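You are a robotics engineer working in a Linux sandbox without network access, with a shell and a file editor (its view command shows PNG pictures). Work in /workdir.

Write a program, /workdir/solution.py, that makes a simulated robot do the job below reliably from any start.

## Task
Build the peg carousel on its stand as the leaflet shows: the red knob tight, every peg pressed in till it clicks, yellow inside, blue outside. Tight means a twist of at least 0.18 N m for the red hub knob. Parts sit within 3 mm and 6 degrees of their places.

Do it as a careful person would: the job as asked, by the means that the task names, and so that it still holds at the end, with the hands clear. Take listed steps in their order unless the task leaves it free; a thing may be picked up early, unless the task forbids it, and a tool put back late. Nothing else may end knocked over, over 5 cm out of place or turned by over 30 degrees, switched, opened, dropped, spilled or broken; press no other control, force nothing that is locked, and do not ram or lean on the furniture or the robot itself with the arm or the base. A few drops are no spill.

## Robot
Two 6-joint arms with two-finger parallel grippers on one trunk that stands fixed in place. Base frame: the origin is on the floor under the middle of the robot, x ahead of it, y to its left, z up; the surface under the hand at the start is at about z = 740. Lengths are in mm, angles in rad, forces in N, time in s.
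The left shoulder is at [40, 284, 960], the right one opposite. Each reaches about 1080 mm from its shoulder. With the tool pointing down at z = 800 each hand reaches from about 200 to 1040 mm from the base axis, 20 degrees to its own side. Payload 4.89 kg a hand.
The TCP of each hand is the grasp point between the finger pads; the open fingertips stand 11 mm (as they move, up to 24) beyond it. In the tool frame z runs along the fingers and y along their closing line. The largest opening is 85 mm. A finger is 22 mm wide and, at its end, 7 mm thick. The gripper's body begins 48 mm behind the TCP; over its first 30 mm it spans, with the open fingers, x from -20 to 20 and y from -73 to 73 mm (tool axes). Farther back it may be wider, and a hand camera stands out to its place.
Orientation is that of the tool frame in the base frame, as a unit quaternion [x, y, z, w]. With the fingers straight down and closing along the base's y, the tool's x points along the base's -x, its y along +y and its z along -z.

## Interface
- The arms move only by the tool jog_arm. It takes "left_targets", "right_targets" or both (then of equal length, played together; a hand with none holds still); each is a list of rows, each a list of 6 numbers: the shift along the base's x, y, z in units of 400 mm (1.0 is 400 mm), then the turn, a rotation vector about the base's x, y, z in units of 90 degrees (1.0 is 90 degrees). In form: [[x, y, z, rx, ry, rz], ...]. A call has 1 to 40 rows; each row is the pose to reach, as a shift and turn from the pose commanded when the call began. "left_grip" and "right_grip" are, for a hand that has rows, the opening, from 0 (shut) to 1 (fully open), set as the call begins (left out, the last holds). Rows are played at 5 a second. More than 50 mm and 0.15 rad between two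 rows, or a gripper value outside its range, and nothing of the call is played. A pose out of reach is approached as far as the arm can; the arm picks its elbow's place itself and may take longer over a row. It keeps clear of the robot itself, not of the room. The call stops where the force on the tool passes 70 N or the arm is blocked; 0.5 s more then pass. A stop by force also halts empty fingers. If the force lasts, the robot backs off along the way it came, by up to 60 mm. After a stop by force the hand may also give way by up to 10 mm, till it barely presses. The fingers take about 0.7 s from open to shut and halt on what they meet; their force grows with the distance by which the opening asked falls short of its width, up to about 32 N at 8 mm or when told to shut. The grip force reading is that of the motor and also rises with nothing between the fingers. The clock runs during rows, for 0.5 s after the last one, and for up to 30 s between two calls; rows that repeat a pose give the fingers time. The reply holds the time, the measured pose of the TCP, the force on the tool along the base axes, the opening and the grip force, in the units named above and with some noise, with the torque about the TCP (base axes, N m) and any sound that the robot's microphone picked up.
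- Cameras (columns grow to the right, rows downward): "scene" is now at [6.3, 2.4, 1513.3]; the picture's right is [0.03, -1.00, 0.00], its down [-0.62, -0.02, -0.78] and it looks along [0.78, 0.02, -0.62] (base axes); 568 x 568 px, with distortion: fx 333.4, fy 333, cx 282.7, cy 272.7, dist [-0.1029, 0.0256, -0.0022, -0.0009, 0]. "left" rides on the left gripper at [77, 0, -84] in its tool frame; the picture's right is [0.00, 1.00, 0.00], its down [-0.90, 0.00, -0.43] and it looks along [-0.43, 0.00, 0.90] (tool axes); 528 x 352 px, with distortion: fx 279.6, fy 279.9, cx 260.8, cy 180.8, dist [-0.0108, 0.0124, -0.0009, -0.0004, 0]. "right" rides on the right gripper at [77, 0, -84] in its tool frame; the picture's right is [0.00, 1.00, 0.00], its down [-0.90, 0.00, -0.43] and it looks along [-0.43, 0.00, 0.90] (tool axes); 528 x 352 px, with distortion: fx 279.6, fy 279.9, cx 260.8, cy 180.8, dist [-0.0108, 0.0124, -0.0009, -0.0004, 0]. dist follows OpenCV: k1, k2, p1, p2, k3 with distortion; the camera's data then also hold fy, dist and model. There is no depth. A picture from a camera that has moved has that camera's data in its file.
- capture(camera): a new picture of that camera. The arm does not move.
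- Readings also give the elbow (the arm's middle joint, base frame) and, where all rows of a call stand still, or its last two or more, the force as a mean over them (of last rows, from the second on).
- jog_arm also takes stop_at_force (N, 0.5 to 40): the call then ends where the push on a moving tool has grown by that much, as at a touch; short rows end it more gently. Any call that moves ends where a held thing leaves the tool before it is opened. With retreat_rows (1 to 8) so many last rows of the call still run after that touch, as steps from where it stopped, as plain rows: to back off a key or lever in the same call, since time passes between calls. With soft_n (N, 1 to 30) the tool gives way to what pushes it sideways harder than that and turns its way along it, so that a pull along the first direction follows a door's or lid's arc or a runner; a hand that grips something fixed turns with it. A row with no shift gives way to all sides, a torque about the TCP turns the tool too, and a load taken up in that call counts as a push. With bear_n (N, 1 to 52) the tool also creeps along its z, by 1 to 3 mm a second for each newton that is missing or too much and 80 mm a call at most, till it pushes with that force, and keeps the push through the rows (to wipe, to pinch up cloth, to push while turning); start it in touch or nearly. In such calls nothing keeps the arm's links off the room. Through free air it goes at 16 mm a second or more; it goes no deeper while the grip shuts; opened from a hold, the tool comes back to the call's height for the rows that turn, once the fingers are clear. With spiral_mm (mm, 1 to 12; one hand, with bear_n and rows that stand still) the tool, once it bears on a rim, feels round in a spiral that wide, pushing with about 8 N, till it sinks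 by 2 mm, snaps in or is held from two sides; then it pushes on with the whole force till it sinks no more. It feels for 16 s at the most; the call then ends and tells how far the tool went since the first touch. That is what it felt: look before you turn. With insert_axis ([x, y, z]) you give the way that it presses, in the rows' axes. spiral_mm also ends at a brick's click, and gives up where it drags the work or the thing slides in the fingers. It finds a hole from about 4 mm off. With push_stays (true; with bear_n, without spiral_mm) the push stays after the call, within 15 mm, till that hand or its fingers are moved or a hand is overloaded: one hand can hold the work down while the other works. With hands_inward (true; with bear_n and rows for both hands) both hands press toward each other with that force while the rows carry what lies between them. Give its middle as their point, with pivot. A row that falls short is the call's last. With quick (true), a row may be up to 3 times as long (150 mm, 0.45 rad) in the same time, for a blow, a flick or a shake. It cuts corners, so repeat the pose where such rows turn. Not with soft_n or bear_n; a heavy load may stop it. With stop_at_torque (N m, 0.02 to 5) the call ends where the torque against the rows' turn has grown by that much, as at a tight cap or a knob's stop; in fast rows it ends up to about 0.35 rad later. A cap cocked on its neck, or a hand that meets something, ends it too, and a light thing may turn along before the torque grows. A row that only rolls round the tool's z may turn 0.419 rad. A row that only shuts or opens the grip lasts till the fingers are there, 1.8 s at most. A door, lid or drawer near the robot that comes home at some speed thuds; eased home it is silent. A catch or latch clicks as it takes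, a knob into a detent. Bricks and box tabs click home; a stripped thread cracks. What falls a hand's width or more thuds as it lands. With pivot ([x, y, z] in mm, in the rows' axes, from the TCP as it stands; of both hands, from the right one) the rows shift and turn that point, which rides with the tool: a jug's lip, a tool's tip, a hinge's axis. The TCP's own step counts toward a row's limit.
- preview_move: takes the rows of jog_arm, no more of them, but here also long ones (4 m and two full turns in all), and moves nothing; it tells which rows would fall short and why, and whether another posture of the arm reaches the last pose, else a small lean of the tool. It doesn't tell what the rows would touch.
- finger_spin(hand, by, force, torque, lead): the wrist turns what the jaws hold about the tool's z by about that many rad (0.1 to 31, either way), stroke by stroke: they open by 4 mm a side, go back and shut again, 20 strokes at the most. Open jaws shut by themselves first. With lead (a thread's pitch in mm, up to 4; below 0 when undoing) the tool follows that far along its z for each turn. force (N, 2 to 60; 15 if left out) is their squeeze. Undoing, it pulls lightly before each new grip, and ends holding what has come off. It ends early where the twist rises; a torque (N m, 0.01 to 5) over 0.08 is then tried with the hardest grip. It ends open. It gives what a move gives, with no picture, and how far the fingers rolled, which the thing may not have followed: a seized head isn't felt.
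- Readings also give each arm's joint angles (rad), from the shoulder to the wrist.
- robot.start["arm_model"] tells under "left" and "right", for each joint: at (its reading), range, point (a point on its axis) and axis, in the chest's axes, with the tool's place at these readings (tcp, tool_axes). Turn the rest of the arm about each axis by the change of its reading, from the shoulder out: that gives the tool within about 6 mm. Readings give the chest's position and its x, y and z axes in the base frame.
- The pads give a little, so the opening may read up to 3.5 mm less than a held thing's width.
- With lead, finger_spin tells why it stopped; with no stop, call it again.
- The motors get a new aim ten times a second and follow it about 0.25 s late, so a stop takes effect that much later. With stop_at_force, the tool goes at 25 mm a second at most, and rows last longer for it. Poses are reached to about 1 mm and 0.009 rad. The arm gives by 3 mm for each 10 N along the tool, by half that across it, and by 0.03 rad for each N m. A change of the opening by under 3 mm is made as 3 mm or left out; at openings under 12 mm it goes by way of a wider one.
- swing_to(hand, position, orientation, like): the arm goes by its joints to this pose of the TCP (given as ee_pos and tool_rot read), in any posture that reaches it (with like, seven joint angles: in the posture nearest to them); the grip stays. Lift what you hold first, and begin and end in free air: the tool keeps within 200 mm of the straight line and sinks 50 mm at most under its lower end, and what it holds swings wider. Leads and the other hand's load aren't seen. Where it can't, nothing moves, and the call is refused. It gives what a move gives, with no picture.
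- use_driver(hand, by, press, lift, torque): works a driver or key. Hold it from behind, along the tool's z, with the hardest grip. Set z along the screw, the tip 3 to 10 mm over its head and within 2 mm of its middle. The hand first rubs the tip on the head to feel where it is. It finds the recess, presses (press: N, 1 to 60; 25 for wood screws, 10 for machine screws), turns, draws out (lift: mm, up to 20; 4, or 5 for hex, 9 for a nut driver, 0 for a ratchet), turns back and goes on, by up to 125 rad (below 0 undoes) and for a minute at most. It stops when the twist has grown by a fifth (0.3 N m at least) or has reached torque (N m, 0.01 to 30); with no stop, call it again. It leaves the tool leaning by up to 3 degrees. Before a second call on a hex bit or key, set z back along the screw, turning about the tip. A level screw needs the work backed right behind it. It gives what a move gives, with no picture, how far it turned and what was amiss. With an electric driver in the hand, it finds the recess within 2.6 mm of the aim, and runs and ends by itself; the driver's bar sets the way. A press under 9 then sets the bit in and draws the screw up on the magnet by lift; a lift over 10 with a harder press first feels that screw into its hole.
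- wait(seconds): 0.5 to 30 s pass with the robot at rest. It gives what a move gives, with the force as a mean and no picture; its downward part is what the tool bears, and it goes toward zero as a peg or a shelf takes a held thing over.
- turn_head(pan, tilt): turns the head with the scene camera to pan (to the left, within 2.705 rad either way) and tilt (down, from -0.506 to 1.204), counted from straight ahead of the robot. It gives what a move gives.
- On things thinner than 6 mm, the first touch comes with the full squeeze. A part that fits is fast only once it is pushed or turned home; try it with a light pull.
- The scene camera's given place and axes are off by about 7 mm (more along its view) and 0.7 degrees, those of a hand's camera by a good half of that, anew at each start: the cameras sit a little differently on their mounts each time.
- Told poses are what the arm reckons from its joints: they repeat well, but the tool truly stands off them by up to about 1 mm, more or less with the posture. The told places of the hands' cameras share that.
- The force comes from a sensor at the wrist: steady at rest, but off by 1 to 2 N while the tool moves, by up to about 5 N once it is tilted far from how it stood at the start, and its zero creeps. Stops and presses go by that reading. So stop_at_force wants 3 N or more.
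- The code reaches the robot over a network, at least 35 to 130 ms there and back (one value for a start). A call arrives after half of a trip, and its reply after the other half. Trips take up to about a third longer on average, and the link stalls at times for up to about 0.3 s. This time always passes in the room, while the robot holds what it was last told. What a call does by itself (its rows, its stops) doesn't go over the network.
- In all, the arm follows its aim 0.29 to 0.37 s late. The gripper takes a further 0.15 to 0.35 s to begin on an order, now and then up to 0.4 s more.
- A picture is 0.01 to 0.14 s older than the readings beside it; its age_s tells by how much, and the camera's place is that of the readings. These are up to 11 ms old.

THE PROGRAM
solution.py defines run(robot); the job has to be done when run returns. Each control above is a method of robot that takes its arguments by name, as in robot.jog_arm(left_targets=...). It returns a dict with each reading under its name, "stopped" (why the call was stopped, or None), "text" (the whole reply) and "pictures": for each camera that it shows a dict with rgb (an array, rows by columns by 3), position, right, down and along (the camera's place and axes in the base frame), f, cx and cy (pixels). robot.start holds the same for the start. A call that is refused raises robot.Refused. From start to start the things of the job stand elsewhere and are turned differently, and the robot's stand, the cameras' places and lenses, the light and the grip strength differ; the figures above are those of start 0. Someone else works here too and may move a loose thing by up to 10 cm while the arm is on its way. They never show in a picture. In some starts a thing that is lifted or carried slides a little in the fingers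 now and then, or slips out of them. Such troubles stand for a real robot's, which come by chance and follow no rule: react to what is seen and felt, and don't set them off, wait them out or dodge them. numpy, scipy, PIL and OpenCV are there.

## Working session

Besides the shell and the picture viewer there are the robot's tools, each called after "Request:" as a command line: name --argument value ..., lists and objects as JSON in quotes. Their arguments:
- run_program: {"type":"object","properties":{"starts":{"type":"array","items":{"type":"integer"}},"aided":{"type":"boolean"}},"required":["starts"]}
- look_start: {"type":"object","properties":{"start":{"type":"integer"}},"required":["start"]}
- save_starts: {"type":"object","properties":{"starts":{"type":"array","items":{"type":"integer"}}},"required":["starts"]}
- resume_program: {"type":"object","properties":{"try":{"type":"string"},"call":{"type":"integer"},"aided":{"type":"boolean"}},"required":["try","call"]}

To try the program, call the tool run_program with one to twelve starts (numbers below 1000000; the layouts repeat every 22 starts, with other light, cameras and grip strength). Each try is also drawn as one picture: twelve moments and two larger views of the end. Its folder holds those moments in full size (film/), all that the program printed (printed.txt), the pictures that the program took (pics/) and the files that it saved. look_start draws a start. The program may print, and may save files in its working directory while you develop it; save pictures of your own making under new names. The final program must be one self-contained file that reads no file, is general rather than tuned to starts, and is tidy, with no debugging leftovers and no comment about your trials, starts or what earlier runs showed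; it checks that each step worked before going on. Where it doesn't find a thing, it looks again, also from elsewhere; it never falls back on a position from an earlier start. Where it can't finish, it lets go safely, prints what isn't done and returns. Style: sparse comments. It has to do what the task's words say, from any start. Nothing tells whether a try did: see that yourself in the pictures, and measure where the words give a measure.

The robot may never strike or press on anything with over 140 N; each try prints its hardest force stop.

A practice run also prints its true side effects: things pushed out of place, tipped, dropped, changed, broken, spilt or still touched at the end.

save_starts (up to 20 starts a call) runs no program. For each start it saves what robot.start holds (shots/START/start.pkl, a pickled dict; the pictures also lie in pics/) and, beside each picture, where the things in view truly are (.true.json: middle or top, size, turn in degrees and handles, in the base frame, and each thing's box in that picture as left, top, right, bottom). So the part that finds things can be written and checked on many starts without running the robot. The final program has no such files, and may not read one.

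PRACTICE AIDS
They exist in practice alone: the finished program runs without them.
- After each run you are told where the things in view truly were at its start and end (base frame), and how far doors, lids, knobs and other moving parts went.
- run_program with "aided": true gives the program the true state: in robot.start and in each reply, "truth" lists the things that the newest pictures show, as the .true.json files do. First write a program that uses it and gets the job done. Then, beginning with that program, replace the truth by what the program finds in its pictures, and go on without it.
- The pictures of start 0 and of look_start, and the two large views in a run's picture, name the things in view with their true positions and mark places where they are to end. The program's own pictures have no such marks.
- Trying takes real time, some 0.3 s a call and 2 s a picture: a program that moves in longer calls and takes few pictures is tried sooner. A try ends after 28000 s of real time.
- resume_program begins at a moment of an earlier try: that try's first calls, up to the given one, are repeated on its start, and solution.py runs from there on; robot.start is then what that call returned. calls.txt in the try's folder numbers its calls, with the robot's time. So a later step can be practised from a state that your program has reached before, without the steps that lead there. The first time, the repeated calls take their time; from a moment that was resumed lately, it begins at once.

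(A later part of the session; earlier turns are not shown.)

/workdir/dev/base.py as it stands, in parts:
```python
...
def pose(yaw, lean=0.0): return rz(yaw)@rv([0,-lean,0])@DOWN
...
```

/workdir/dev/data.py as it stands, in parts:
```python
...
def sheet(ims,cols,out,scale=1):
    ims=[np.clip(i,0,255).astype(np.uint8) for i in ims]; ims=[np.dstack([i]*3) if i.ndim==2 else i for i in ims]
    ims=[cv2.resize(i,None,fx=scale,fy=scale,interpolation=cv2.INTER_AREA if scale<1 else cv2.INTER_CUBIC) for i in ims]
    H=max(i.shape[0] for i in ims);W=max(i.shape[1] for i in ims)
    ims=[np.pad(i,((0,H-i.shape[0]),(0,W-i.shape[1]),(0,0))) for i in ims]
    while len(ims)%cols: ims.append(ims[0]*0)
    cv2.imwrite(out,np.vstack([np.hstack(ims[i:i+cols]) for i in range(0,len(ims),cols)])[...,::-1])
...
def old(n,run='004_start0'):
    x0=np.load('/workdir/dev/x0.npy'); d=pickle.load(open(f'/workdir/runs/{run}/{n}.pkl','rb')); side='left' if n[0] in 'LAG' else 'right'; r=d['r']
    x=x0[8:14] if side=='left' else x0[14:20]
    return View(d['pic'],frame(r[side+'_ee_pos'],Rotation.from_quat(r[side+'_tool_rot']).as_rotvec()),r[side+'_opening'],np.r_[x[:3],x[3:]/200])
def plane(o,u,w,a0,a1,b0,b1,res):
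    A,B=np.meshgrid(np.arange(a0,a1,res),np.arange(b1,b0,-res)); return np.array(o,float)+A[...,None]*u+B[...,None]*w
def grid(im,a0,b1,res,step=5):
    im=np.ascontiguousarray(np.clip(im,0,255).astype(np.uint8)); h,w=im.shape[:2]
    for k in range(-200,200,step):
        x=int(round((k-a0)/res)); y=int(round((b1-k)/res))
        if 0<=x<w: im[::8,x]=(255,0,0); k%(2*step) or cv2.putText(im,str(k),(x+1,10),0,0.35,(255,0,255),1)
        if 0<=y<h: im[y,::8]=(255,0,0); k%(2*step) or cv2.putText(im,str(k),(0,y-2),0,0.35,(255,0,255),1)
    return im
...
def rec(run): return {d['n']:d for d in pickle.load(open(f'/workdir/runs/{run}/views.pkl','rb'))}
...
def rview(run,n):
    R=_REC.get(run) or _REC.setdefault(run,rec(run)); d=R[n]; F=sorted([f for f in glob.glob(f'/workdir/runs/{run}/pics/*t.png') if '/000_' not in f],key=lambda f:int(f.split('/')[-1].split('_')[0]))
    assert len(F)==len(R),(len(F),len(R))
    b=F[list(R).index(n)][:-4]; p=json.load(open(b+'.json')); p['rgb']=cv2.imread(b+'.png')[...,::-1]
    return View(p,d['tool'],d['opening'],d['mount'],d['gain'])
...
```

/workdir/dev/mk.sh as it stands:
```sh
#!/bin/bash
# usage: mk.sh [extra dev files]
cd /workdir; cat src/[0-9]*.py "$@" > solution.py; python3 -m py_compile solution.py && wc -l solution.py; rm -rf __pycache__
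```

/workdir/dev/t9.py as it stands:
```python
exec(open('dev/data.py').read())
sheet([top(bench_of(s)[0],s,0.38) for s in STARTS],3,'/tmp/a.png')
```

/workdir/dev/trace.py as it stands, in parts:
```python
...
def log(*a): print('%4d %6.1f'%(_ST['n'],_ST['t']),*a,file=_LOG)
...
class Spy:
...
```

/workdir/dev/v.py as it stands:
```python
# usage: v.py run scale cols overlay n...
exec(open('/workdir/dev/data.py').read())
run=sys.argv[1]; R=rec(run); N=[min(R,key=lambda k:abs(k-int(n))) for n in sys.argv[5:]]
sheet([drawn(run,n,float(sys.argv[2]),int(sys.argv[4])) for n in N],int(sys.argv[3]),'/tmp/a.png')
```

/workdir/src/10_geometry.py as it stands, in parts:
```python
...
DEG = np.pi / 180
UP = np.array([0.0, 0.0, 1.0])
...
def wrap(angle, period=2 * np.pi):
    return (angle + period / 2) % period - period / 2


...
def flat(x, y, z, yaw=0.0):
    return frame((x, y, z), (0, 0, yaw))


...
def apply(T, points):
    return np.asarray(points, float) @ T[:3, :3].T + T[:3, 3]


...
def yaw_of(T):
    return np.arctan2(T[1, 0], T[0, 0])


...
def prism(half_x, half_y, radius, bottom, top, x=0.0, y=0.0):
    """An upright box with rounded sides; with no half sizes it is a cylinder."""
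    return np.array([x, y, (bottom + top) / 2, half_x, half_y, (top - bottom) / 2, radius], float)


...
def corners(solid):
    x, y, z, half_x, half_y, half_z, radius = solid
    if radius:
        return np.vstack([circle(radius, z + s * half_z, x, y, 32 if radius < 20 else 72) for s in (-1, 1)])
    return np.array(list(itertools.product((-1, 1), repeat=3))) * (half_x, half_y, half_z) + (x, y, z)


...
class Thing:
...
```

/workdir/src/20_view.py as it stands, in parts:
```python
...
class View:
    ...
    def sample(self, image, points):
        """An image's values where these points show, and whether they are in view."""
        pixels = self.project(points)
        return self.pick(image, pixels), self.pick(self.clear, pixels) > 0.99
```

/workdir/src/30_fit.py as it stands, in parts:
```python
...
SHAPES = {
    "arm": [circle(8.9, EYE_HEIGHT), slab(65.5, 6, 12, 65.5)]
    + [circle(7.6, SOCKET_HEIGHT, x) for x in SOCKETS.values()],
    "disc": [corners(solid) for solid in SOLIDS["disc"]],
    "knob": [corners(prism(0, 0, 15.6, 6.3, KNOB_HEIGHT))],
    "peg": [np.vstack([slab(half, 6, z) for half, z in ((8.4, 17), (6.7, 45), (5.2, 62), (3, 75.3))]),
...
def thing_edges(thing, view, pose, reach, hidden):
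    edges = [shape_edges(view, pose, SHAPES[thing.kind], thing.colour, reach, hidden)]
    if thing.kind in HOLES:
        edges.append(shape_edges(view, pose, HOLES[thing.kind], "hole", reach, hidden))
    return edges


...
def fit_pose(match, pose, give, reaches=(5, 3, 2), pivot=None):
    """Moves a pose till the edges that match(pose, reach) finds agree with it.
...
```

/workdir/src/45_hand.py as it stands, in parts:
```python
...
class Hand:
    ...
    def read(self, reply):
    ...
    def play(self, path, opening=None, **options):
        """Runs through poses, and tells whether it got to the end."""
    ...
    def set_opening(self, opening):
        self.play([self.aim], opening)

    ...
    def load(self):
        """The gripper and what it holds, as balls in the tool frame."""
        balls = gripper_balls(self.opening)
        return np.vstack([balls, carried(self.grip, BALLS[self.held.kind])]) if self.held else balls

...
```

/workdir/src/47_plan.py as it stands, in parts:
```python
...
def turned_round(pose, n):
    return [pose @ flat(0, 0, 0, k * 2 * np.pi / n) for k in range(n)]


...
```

View /tmp/a.png

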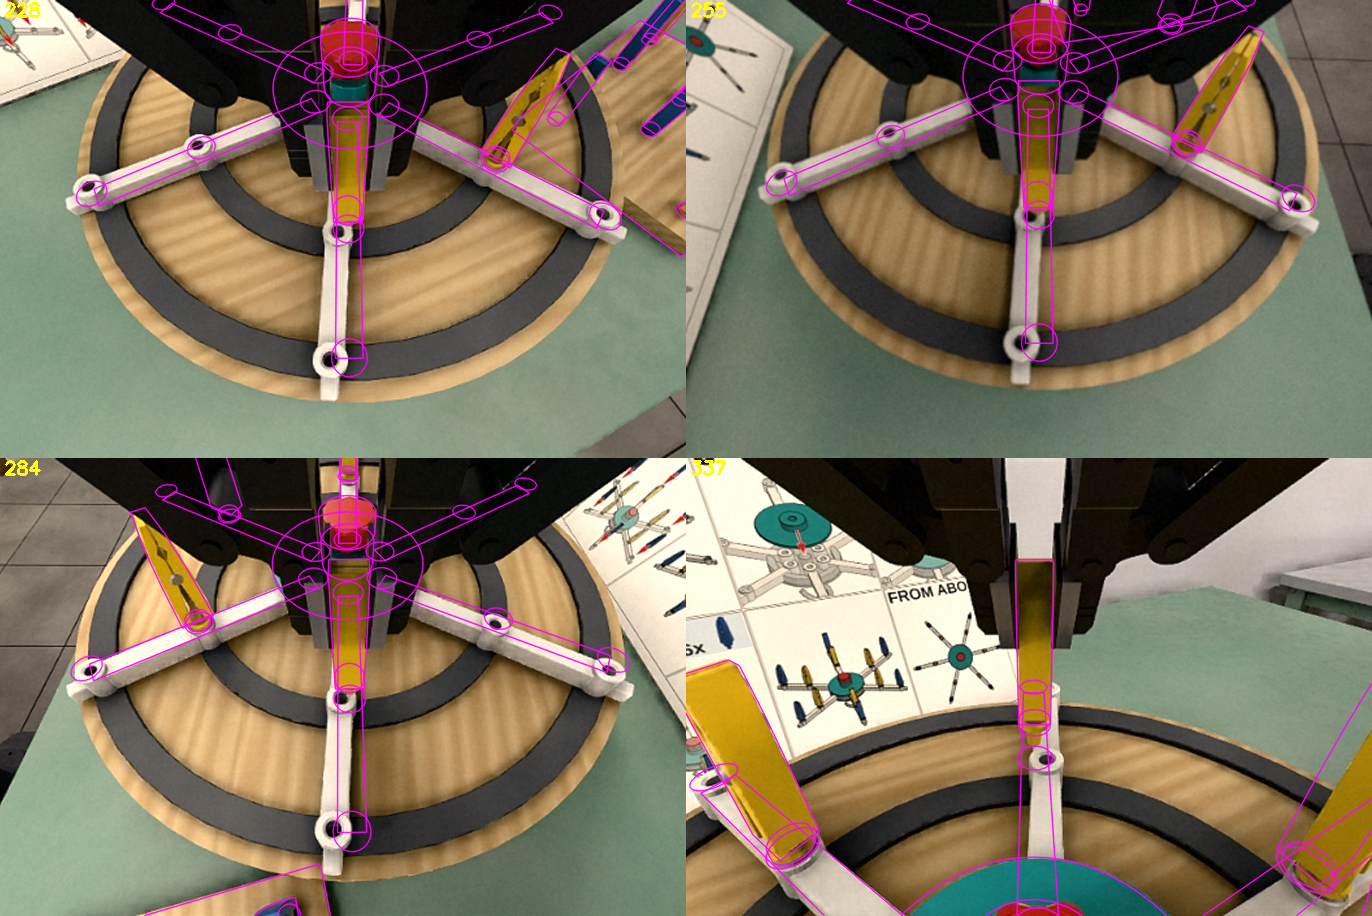

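```bash
cd /workdir && grep -n "fing " runs/011_start12/log.txt | cut -c1-250; grep -n finger_spin runs/011_start12/calls.txt | cut -c1-80; grep -h -o '"[^"]*hub"[^}]*' shots/3/pics/*scene*.true.json | cut -c1-200; python3 -c "
import json,glob
for t in json.load(open(glob.glob('shots/3/pics/*scene*.true.json')[0])):
    if 'hub' in str(t): print(t)"; cat > dev/e7.py <<'E'
def run(robot):
    R=Spy(robot); h=[Hand(R,s) for s in('left','right')]; h=min(h,key=lambda h:h.pose[2,3]); s=h.side
    def tr():
        T=_ST['r']['truth']; return [(t.get('name','')[-4:],t.get('turn',t.get('turn_deg',t.get('turned')))) for t in T if 'peg' not in t.get('name','')]
    h.set_opening(0); print(_ST['r']['truth'][:1]); y0=yaw_of(h.pose)
    for k in range(16):
        T=h.aim@flat(0,0,0,-(1.5 if k<8 else 4)*DEG); h.play([T,T,T],0)
        print('%.1f'%(wrap(yaw_of(h.pose)-y0)/DEG),_ST['r'][s+'_torque'][2],*[f'{a}{b}' for a,b in tr()])
E
dev/mk.sh dev/trace.py dev/e7.py
```

```text
283: 176  368.9     fing l 0 {'by': 12.5, 'torque': 0.3, 'lead': 1.25} p [850.6, 58.6, 895.5] F [-0.3, -0.5, 0.2] o 47.5 fingers rolled: 12.497 | strokes: 6
287: 179  425.4     fing l 0 {'by': 12.5, 'torque': 0.3, 'lead': 1.25} p [850.7, 58.6, 890.6] F [0.0, -0.6, 0.3] o 46.8 fingers rolled: 12.497 | strokes: 6
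291: 182  481.3     fing l 0 {'by': 12.5, 'torque': 0.3, 'lead': 1.25} p [852.0, 58.2, 892.0] F [-0.1, -0.4, 0.0] o 47.5 fingers rolled: 12.497 | strokes: 6
295: 185  497.6     fing l 0 {'by': 12.5, 'torque': 0.3, 'lead': 1.25} p [850.8, 58.3, 889.0] F [0.2, -0.5, 0.3] o 47.5 fingers rolled: 0.332 | strokes: 2 | stopped: the twist at the wrist rose to the torque asked for
176:176 368.9 s finger_spin
179:179 425.4 s finger_spin
182:182 481.3 s finger_spin
185:185 497.6 s finger_spin
1477 solution.py
```

Request:
resume_program --try "011_start12" --call 185 --aided true

```text
start 12: the program ran to its end; ended at 521 s after 17 calls; force stops 0; side effects: pc knob is still touched; picture: runs/012_start12/film.png
truly, at the start (base frame, mm): carousel arm middle [714.0, 370.0, 748.0], turned -94.0 degrees; carousel arm middle [780.0, 333.0, 748.0], turned -85.0 degrees; carousel arm middle [818.0, 366.0, 748.0], turned -89.0 degrees; carousel arm middle [858.0, 356.0, 748.0], turned -89.0 degrees; carousel arm middle [1007.0, 269.0, 748.0], turned -74.0 degrees; carousel arm middle [925.0, 413.0, 748.0], turned -77.0 degrees; locking disc middle [1050.0, -172.0, 748.0], turned -55.0 degrees; red hub knob middle [946.0, -287.0, 749.0], turned -87.0 degrees; yellow swivel peg middle [717.0, -169.0, 784.0], turned -71.0 degrees; yellow swivel peg middle [823.0, -298.0, 784.0], turned -71.0 degrees; yellow swivel peg middle [847.0, -180.0, 784.0], turned -71.0 degrees; yellow swivel peg middle [750.0, -268.0, 784.0], turned -71.0 degrees; yellow swivel peg middle [773.0, -150.0, 784.0], turned -71.0 degrees; yellow swivel peg middle [880.0, -279.0, 784.0], turned -71.0 degrees; blue swivel peg middle [790.0, -199.0, 784.0], turned -71.0 degrees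; blue swivel peg middle [733.0, -218.0, 784.0], turned -71.0 degrees
truly, at the end (base frame, mm): carousel arm middle [926.0, 113.0, 838.0], turned 37.0 degrees; carousel arm middle [776.0, 2.0, 837.0], turned -142.0 degrees; carousel arm middle [859.0, -34.0, 837.0], turned -85.0 degrees; carousel arm middle [765.0, 95.0, 838.0], turned 158.0 degrees; carousel arm middle [936.0, 20.0, 837.0], turned -23.0 degrees; carousel arm middle [840.0, 150.0, 839.0], turned 97.0 degrees; locking disc middle [851.0, 58.0, 854.0], turned -52.0 degrees; red hub knob middle [851.0, 58.0, 871.0], turned -67.0 degrees; yellow swivel peg middle [717.0, -169.0, 784.0], turned -71.0 degrees; yellow swivel peg middle [847.0, -180.0, 784.0], turned -71.0 degrees; yellow swivel peg middle [750.0, -268.0, 784.0], turned -71.0 degrees; yellow swivel peg middle [773.0, -150.0, 784.0], turned -71.0 degrees; yellow swivel peg middle [880.0, -279.0, 784.0], turned -71.0 degrees; blue swivel peg middle [790.0, -199.0, 784.0], turned -71.0 degrees; blue swivel peg middle [733.0, -218.0, 784.0], turned -71.0 degrees; blue swivel peg middle [864.0, -229.0, 784.0], turned -71.0 degrees
[{'name': 'carousel arm', 'centre': [926.0, 113.0, 837.0], 'size': [156.0, 17.0, 16.0], 'yaw': 37.0, 'tilt': 0, 'foot_top_z': [829.0, 845.0]}]
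0.8 -0.34  armNone  armNone  armNone  armNone  armNone  armNone discNone knobNone
2.3 -0.32  armNone  armNone  armNone  armNone  armNone  armNone discNone knobNone
4.0 -0.29  armNone  armNone  armNone  armNone  armNone  armNone discNone knobNone
5.4 -0.3  armNone  armNone  armNone  armNone  armNone  armNone discNone knobNone
6.9 -0.25  armNone  armNone  armNone  armNone  armNone  armNone discNone knobNone
8.6 -0.24  armNone  armNone  armNone  armNone  armNone  armNone discNone knobNone
9.8 -0.21  armNone  armNone  armNone  armNone  armNone  armNone discNone knobNone
11.5 -0.18  armNone  armNone  armNone  armNone  armNone  armNone discNone knobNone
15.6 -0.14  armNone  armNone  armNone  armNone  armNone  armNone discNone knobNone
19.4 -0.12  armNone  armNone  armNone  armNone  armNone  armNone discNone knobNone
23.6 -0.07  armNone  armNone  armNone  armNone  armNone  armNone discNone knobNone
27.7 -0.06  armNone  armNone  armNone  armNone  armNone  armNone discNone knobNone
31.6 -0.02  armNone  armNone  armNone  armNone  armNone  armNone discNone knobNone
35.9 -0.06  armNone  armNone  armNone  armNone  armNone  armNone discNone knobNone
39.6 -0.04  armNone  armNone  armNone  armNone  armNone  armNone discNone knobNone
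43.8 -0.03  armNone  armNone  armNone  armNone  armNone  armNone discNone knobNone
```

```bash
cd /workdir && for r in 011_start3 011_start5; do echo $r; grep -A2 "check_grip" $r/log.txt runs/$r/log.txt 2>/dev/null| grep fit_pose | sed 's/.*txt-//; s/ \+/ /g; s/fit_pose share//; s/moved//' | awk '{ if ($3<0.8 || p==$1) print; if ($3<0.8) p=$1 }' | head -24; done; grep -h -A12 'yellow swivel' shots/3/pics/*right*.true.json | tr -d ' \n' | cut -c1-200; python3 dev/v.py 011_start3 0.95 3 1 49 76 111 200 325 326; cp /tmp/a.png /tmp/b.png;  python3 dev/v.py 011_start5 1.4 2 0 395 188
```

```text
011_start3
 76 128.9  0.74  [ 1.01 -0.25 -0. ] rpy[0. 0. 0.] 
 111 196.5  0.78  [ 0.85 -0.26 0. ] rpy[ 0. 0. -0.] 
 188 334.7  0.71  [-0.1 0.01 0. ] rpy[-0. 0. 0.] 
 200 351.7  0.54  [-0.26 -0.18 0. ] rpy[-0. 0. 0.] 
 200 351.7  0.51  [-0.54 -0. 0.2 ] rpy[ 0.1 0.7 -0. ] 
 272 621.3  0.05  [-0.03 -0.11 0. ] rpy[ 0. 0. -0.7] 
 300 678.6  0.11  [-0.02 0.14 0. ] rpy[0. 0. 1.] 
011_start5
 150 262.6  0.75  [ 0.39 -0.09 -0. ] rpy[-0. 0. 0.] 
 174 310.7  0.50  [ 0.06 -0.16 0. ] rpy[ 0. 0. -0.] 
 174 310.7  0.50  [ 0.7 0.3 -0.27] rpy[ 0.8 -1.3 -0. ] 
 188 338.5  0.45  [-0.04 0.1 0. ] rpy[ 0. 0. -0.] 
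 188 338.5  0.53  [-0.06 0.11 -0.13] rpy[0.4 0.5 0. ] 
 246 595.4  0.75  [-0.16 -0.19 0. ] rpy[-0. 0. -0.] 
 246 595.4  0.08  [-0.2 -0.24 0. ] rpy[ 0. 0. -1.4] 
 300 696.4  0.16  [-0.06 0.14 0. ] rpy[0. 0. 1.1] 
 325 742.6  0.00  [-0. 0. 0.] rpy[ 0. 0. -0.] 
 406 878.6  0.75  [-0.2 0.15 0. ] rpy[0. 0. 1.3] 
 480 982.4  0.00  [-0. 0. 0.] rpy[0. 0. 0.] 
 525 1070.8  0.79  [-0.27 0.06 0. ] rpy[-0. 0. -0.] 
 525 1070.8  0.88  [-0.35 -0.27 0. ] rpy[ 0. 0. -0.2] 
{"time_s":0.0,"things":[{"name":"carouselarm","centre":[675.0,180.0,748.0],"size":[156.0,17.0,16.0],"yaw":-128.0,"tilt":0,"foot_top_z":[740.0,756.0]},{"name":"carouselarm","centre":[776.0,236.0,748.0]
```

View /tmp/b.png

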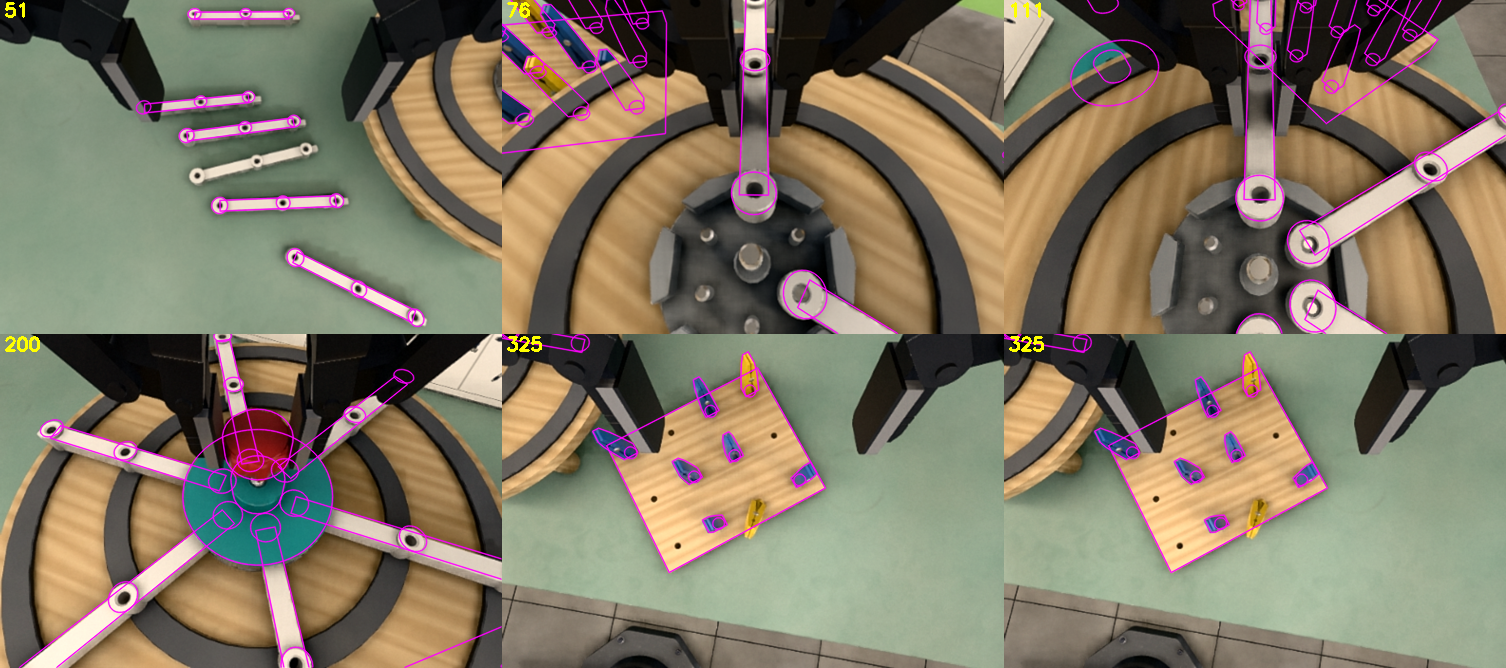

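View /tmp/a.png

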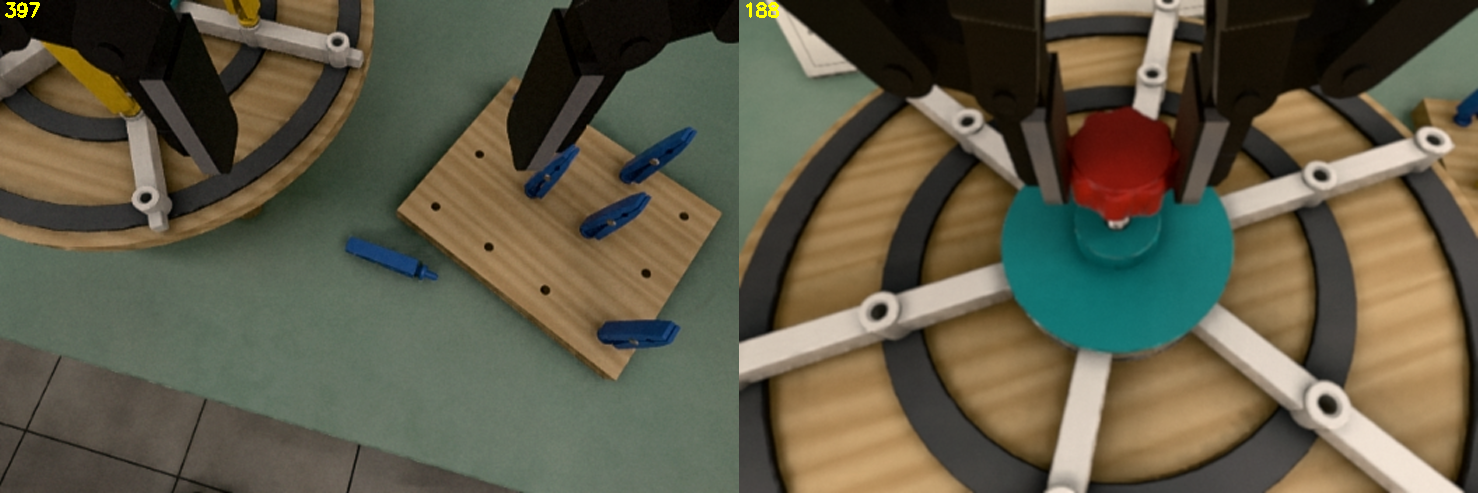

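```bash
cd /workdir && python3 -c "
import json,glob
print({t['name']:t['size'] for t in json.load(open(glob.glob('shots/3/pics/*scene*.true.json')[0]))['things']})"; cat > dev/t8.py <<'E'
exec(open('dev/data.py').read())
ims=[]
for run in ('011_start8','011_start12','011_start1'):
    R=rec(run); N=list(R); k=[n for n in N if R[n]['held'] and R[n]['held'][0]=='knob'][-1]; i=N.index(k)
    for n in (N[i-2],k,N[i+4]):
        v=rview(run,n); p=[t for t in R[n]['things'] if t[0]=='knob'][0][2]
        if n==N[i+4]: p=R[n]['things'][0][2]@flat(0,0,33)
        im=v.sample(v.rgb,plane(p[:3,3]+18*UP,np.array([0,-1.,0]),np.array([1.,0,0]),-25,25,-25,25,0.16))[0]
        ims.append(grid(im*1.4,-25,25,0.16))
sheet(ims,3,'/tmp/a.png')
E
python3 dev/t8.py
```

```text
{'carousel arm': [156.0, 17.0, 16.0], 'locking disc': [92.0, 92.0, 16.0], 'red hub knob': [33.0, 33.0, 18.0], 'yellow swivel peg': [17.0, 13.0, 76.0], 'blue swivel peg': [17.0, 13.0, 76.0]}
```

View /tmp/a.png

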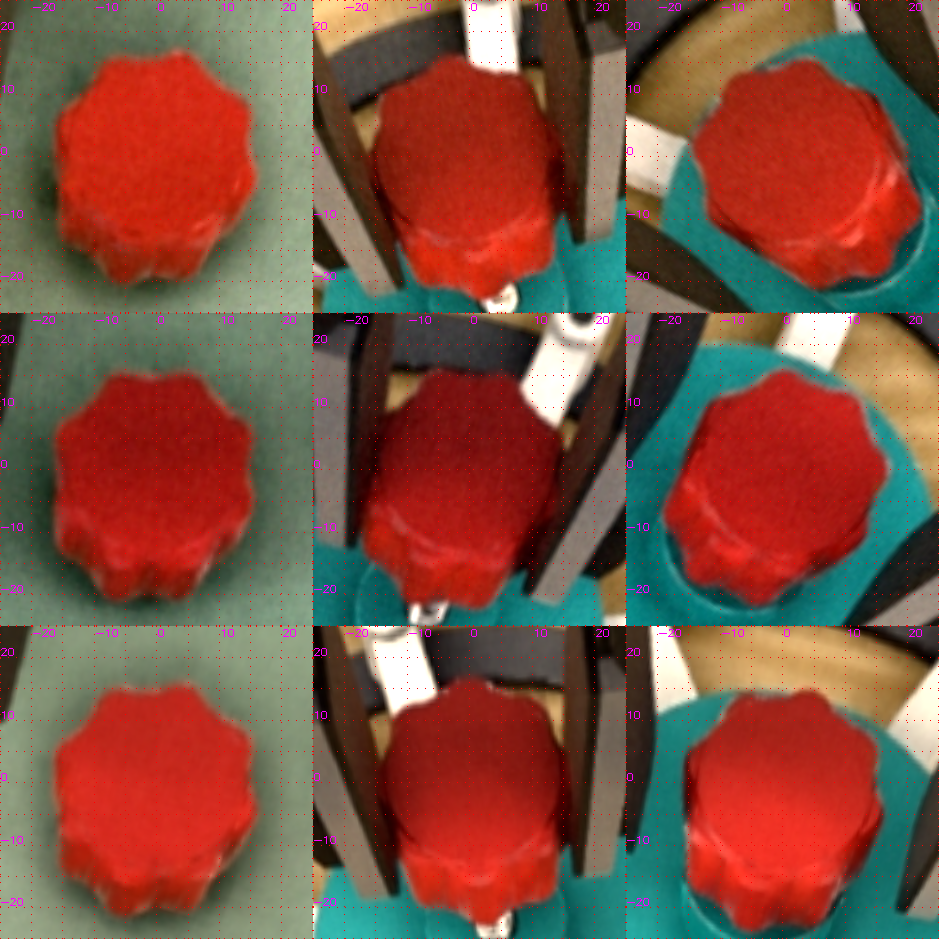

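```bash
cd /workdir && cat > dev/t8.py <<'E'
exec(open('dev/data.py').read())
import re
D=[]
for run in ('011_start8','011_start12','011_start1','011_start3','011_start5','011_start16','010_start0','010_start19'):
    R=rec(run); N=list(R); k=[n for n in N if R[n]['held'] and R[n]['held'][0]=='knob'][-1]; i=N.index(k)
    for n in (N[i-2],N[i-1],k):
        p=[t for t in R[n]['things'] if t[0]=='knob'][0][2]; D.append((run,n,rview(run,n),Thing('knob',p,'red')))
def shape(core,at,r,lo,hi,lo2):
    lobes=np.vstack([corners(prism(0,0,r,lo,hi,x))[::2] for x in(-at,at)])
    SHAPES['knob']=[corners(prism(0,0,core,lo2,18))]+[apply(T,lobes) for T in turned_round(np.eye(4),8)[:4]]
def fit(v,t,ys=(0,15,30)): return max((fit_pose(lambda p,r:thing_edges(t,v,p,r,None),t.pose@flat(0,0,0,y*DEG),(4,4,0,0,0,0.4)) for y in ys),key=lambda r:r[1])
x=np.array([14.5,13,3.5,7,17,6.]); shape(*x)
for run,n,v,t in D: t.old=t.pose; t.pose=fit(v,t)[0]
def score(x): shape(*x); return np.mean([fit(v,t,(0,))[1] for _,_,v,t in D[::3]+D[2::3]])
best=score(x); print(best)
for it in range(3):
    for j in range(6):
        for s in(-1,1):
            y=x.copy(); y[j]+=s*(0.3 if j<3 else 0.7); sc=score(y)
            if sc>best+0.002: best,x=sc,y; break
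    print(x,best)
shape(*x)
for run,n,v,t in D[2::3]:
    p,s=fit(v,t); L=open(f'runs/{run}/log.txt').read().split('\n'); L=[l for l in L if l and n<int(l[:4])<=n+3]
    print(run,'%.2f'%s,'knob-tool',(p[:3,3]-v.tool[:3,3])[:2],'old',(t.old[:3,3]-v.tool[:3,3])[:2],'toolx',v.tool[:2,0],re.findall(r'HEIGHT \S+|touch: \[.*?\]',' '.join(L)))
E
python3 dev/t8.py
```

```text
0.6003274757060744
[14.8 13.3  3.8  6.3 17.   6. ] 0.8750927186671393
[14.8 13.3  3.8  6.3 17.   6. ] 0.8750927186671393
[14.8 13.3  3.8  6.3 17.   6. ] 0.8750927186671393
011_start8 0.86 knob-tool [0.19 0.69] old [ 0.   -0.52] toolx [-0.97 -0.25] ['HEIGHT 13.0', 'touch: [-2.0, -1.0, -5.5]']
011_start12 0.77 knob-tool [0.05 0.06] old [-0.49 -0.54] toolx [-0.97  0.26] ['HEIGHT 7.3']
011_start1 0.83 knob-tool [0.94 0.24] old [0.18 0.86] toolx [-0.99 -0.11] ['HEIGHT 12.1', 'touch: [-1.5, 0.1, 0.3]']
011_start3 0.83 knob-tool [0.07 0.49] old [-0.13 -0.15] toolx [-0.96 -0.27] ['HEIGHT 12.8', 'touch: [-1.9, -1.2, -5.5]']
011_start5 0.73 knob-tool [0.04 0.13] old [-0.23  1.24] toolx [-0.99  0.1 ] ['HEIGHT 12.8', 'touch: [-1.4, 0.6, -5.5]']
011_start16 0.69 knob-tool [0.29 0.45] old [-0.07  0.97] toolx [-0.98  0.2 ] ['HEIGHT 13.4', 'touch: [-1.6, 0.2, -5.5]']
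010_start0 0.82 knob-tool [ 0.21 -0.04] old [-0.5   0.38] toolx [-0.95  0.3 ] ['HEIGHT 12.8', 'touch: [-1.6, -0.2, -5.5]']
010_start19 0.83 knob-tool [0.23 0.58] old [-0.39  0.08] toolx [-0.97  0.25] ['HEIGHT 11.8', 'touch: [-2.2, 0.1, 0.6]']
```

```bash
cd /workdir && cat > dev/click.py <<'E'
import re,sys
for d in sys.argv[1:]:
    out=[]
    for blk in open(d+'/log.txt').read().split('fit_peg =====')[1:]:
        if 'snap' not in blk or 'HEIGHT' not in blk: continue
        pre=blk.split('snap')[0]; g=re.findall(r'grasp .*rpy\[ *\S+ +(\S+)',pre)[-1]; i=pre.rindex('HEIGHT'); h=float(pre[i:].split()[1])
        P=lambda s:[(float(a),float(b)) for a,b in re.findall(r'p \[\S+ \S+ (\S+)\] F \[\S+ \S+ (\S+)\]',s)]
        z0=P(pre[:i])[-1][0]; p=P(pre[i:]); out.append('%d:%.0fN/%.1f'%(float(g),max(f for _,f in p),h+p[-1][0]-z0))
    print(d[5:],*out)
E
python3 dev/click.py runs/010_* runs/011_*; sed -n 163,215p runs/011_start1/log.txt | grep -A8 "drag" | sed 's/ \+/ /g' | cut -c1-150
```

```text
010_start0 0:22N/0.1 0:22N/0.1 0:15N/0.2 10:19N/-0.1
010_start19 0:22N/0.1 0:19N/-0.2 0:14N/0.0 5:19N/-0.1 15:14N/0.4 20:22N/0.0 0:25N/-0.1 0:11N/0.8 0:15N/0.9 15:16N/0.2 25:12N/-0.7 35:14N/-0.3
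011_start1 0:24N/-0.5 0:13N/-0.3 0:21N/-0.5 0:23N/-0.5 0:19N/2.0 0:13N/0.4 0:19N/-0.3 0:20N/-0.2 0:12N/-0.2 0:18N/-0.1 0:12N/-0.1 10:25N/-0.6
011_start12 0:21N/-0.3 0:18N/-1.1 0:24N/1.8 5:18N/-0.5 20:14N/0.9 35:18N/-0.5 -20:20N/0.2 0:18N/-0.1 0:15N/0.6 5:26N/-0.3 30:13N/-0.2 35:22N/-0.6
011_start16 0:12N/0.5 0:16N/1.6 0:16N/0.6 0:19N/0.7 0:22N/0.4 0:21N/0.4 0:22N/0.5 0:16N/0.9 0:15N/1.4 0:18N/0.5 0:23N/0.5 0:19N/0.5
011_start3 0:11N/0.7 0:13N/2.8 0:22N/-0.1 0:13N/-0.1 10:24N/-0.2
011_start5 0:27N/-0.2 10:17N/-0.1 15:13N/0.5 -30:12N/0.1 40:22N/-0.4 0:23N/0.0 0:16N/0.4 0:17N/0.0 15:16N/0.1 25:25N/-0.6 0:27N/0.1
011_start8 0:16N/-0.1 0:23N/0.3 0:23N/-0.1 0:19N/0.2 5:21N/0.3 10:12N/3.0 0:25N/-0.4 0:19N/0.3 0:22N/0.1 0:15N/0.0 0:12N/2.3 0:22N/0.2
 106 197.1 drag 
 107 203.6 jog_ l 22 {'left_grip': 0.0} p [976.5, 159.2, 825.5] F [0.0, 0.0, -0.1] o 0.0 
 108 204.8 jog_ l 3 {'left_grip': 0.0} p [979.0, 159.0, 792.1] F [-0.2, 0.2, -0.3] o 0.0 
 109 206.4 jog_ l 1 {'stop_at_force': 3} p [978.7, 159.2, 778.8] F [-0.2, 0.2, 0.4] o 0.0 stopped in row 1 (left hand): FORCE
 110 210.3 jog_ l 16 {'stop_at_force': 25} p [906.7, 179.7, 778.6] F [1.3, -0.7, 3.6] o 0.0 
 111 211.3 jog_ l 2 p [906.1, 180.1, 791.7] F [-0.4, 0.2, -1.0] o 0.0 
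 112 213.5 jog_ l 7 {'left_grip': 1.0} p [869.9, 143.0, 945.0] F [0.1, 0.4, -0.7] o 85.2 
 113 213.5 look left 
 113 213.5 notice ['arm', 'arm'] 0 loose {'arm': 2, 'disc': 1, 'knob': 1, 'peg': 12}
--
 128 234.8 drag 
 129 240.4 jog_ l 19 {'left_grip': 0.0} p [1003.8, -5.4, 792.3] F [-0.9, -1.1, -1.2] o 0.0 
 130 241.9 jog_ l 1 {'stop_at_force': 3} p [1004.0, -5.5, 779.4] F [-1.1, -0.8, -0.5] o 0.0 stopped in row 1 (left hand): FORCE
 131 245.8 jog_ l 16 {'stop_at_force': 25} p [934.5, 24.5, 779.2] F [-0.2, -1.3, 2.3] o 0.0 
 132 246.9 jog_ l 2 p [934.2, 25.3, 792.4] F [-0.7, -0.9, -1.6] o 0.0 
 133 249.4 jog_ l 8 {'left_grip': 1.0} p [902.5, 87.2, 931.2] F [0.0, -0.5, -0.6] o 85.2 
 134 249.4 look left 
 134 249.4 notice ['arm'] 0 loose {'arm': 1, 'disc': 1, 'knob': 1, 'peg': 12}
 134 249.4 drag 
 135 252.4 jog_ l 7 {'left_grip': 0.0} p [942.4, 20.6, 792.4] F [-0.5, 0.1, -0.8] o 0.0 
 136 253.9 jog_ l 1 {'stop_at_force': 3} p [942.5, 20.6, 779.3] F [-0.5, -0.3, 0.1] o 0.0 stopped in row 1 (left hand): FORCE
 137 257.8 jog_ l 16 {'stop_at_force': 25} p [875.1, 51.4, 779.2] F [1.0, -1.3, 3.8] o 0.0 
 138 258.9 jog_ l 2 p [875.0, 52.2, 792.6] F [-0.4, -0.1, -0.6] o 0.0 
 139 261.0 jog_ l 7 {'left_grip': 1.0} p [869.0, 103.1, 945.0] F [-0.1, 0.0, -0.6] o 85.2 
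 140 261.0 look left 
 140 261.0 notice ['arm'] 0 loose {'arm': 1, 'disc': 1, 'knob': 1, 'peg': 12}
 140 261.0 pick right white arm [940.51 144.69 740. ] rpy[ 0. 0. -128.5] grasp [50.39 0. 29.08] rpy[180. -25. 180.]
```

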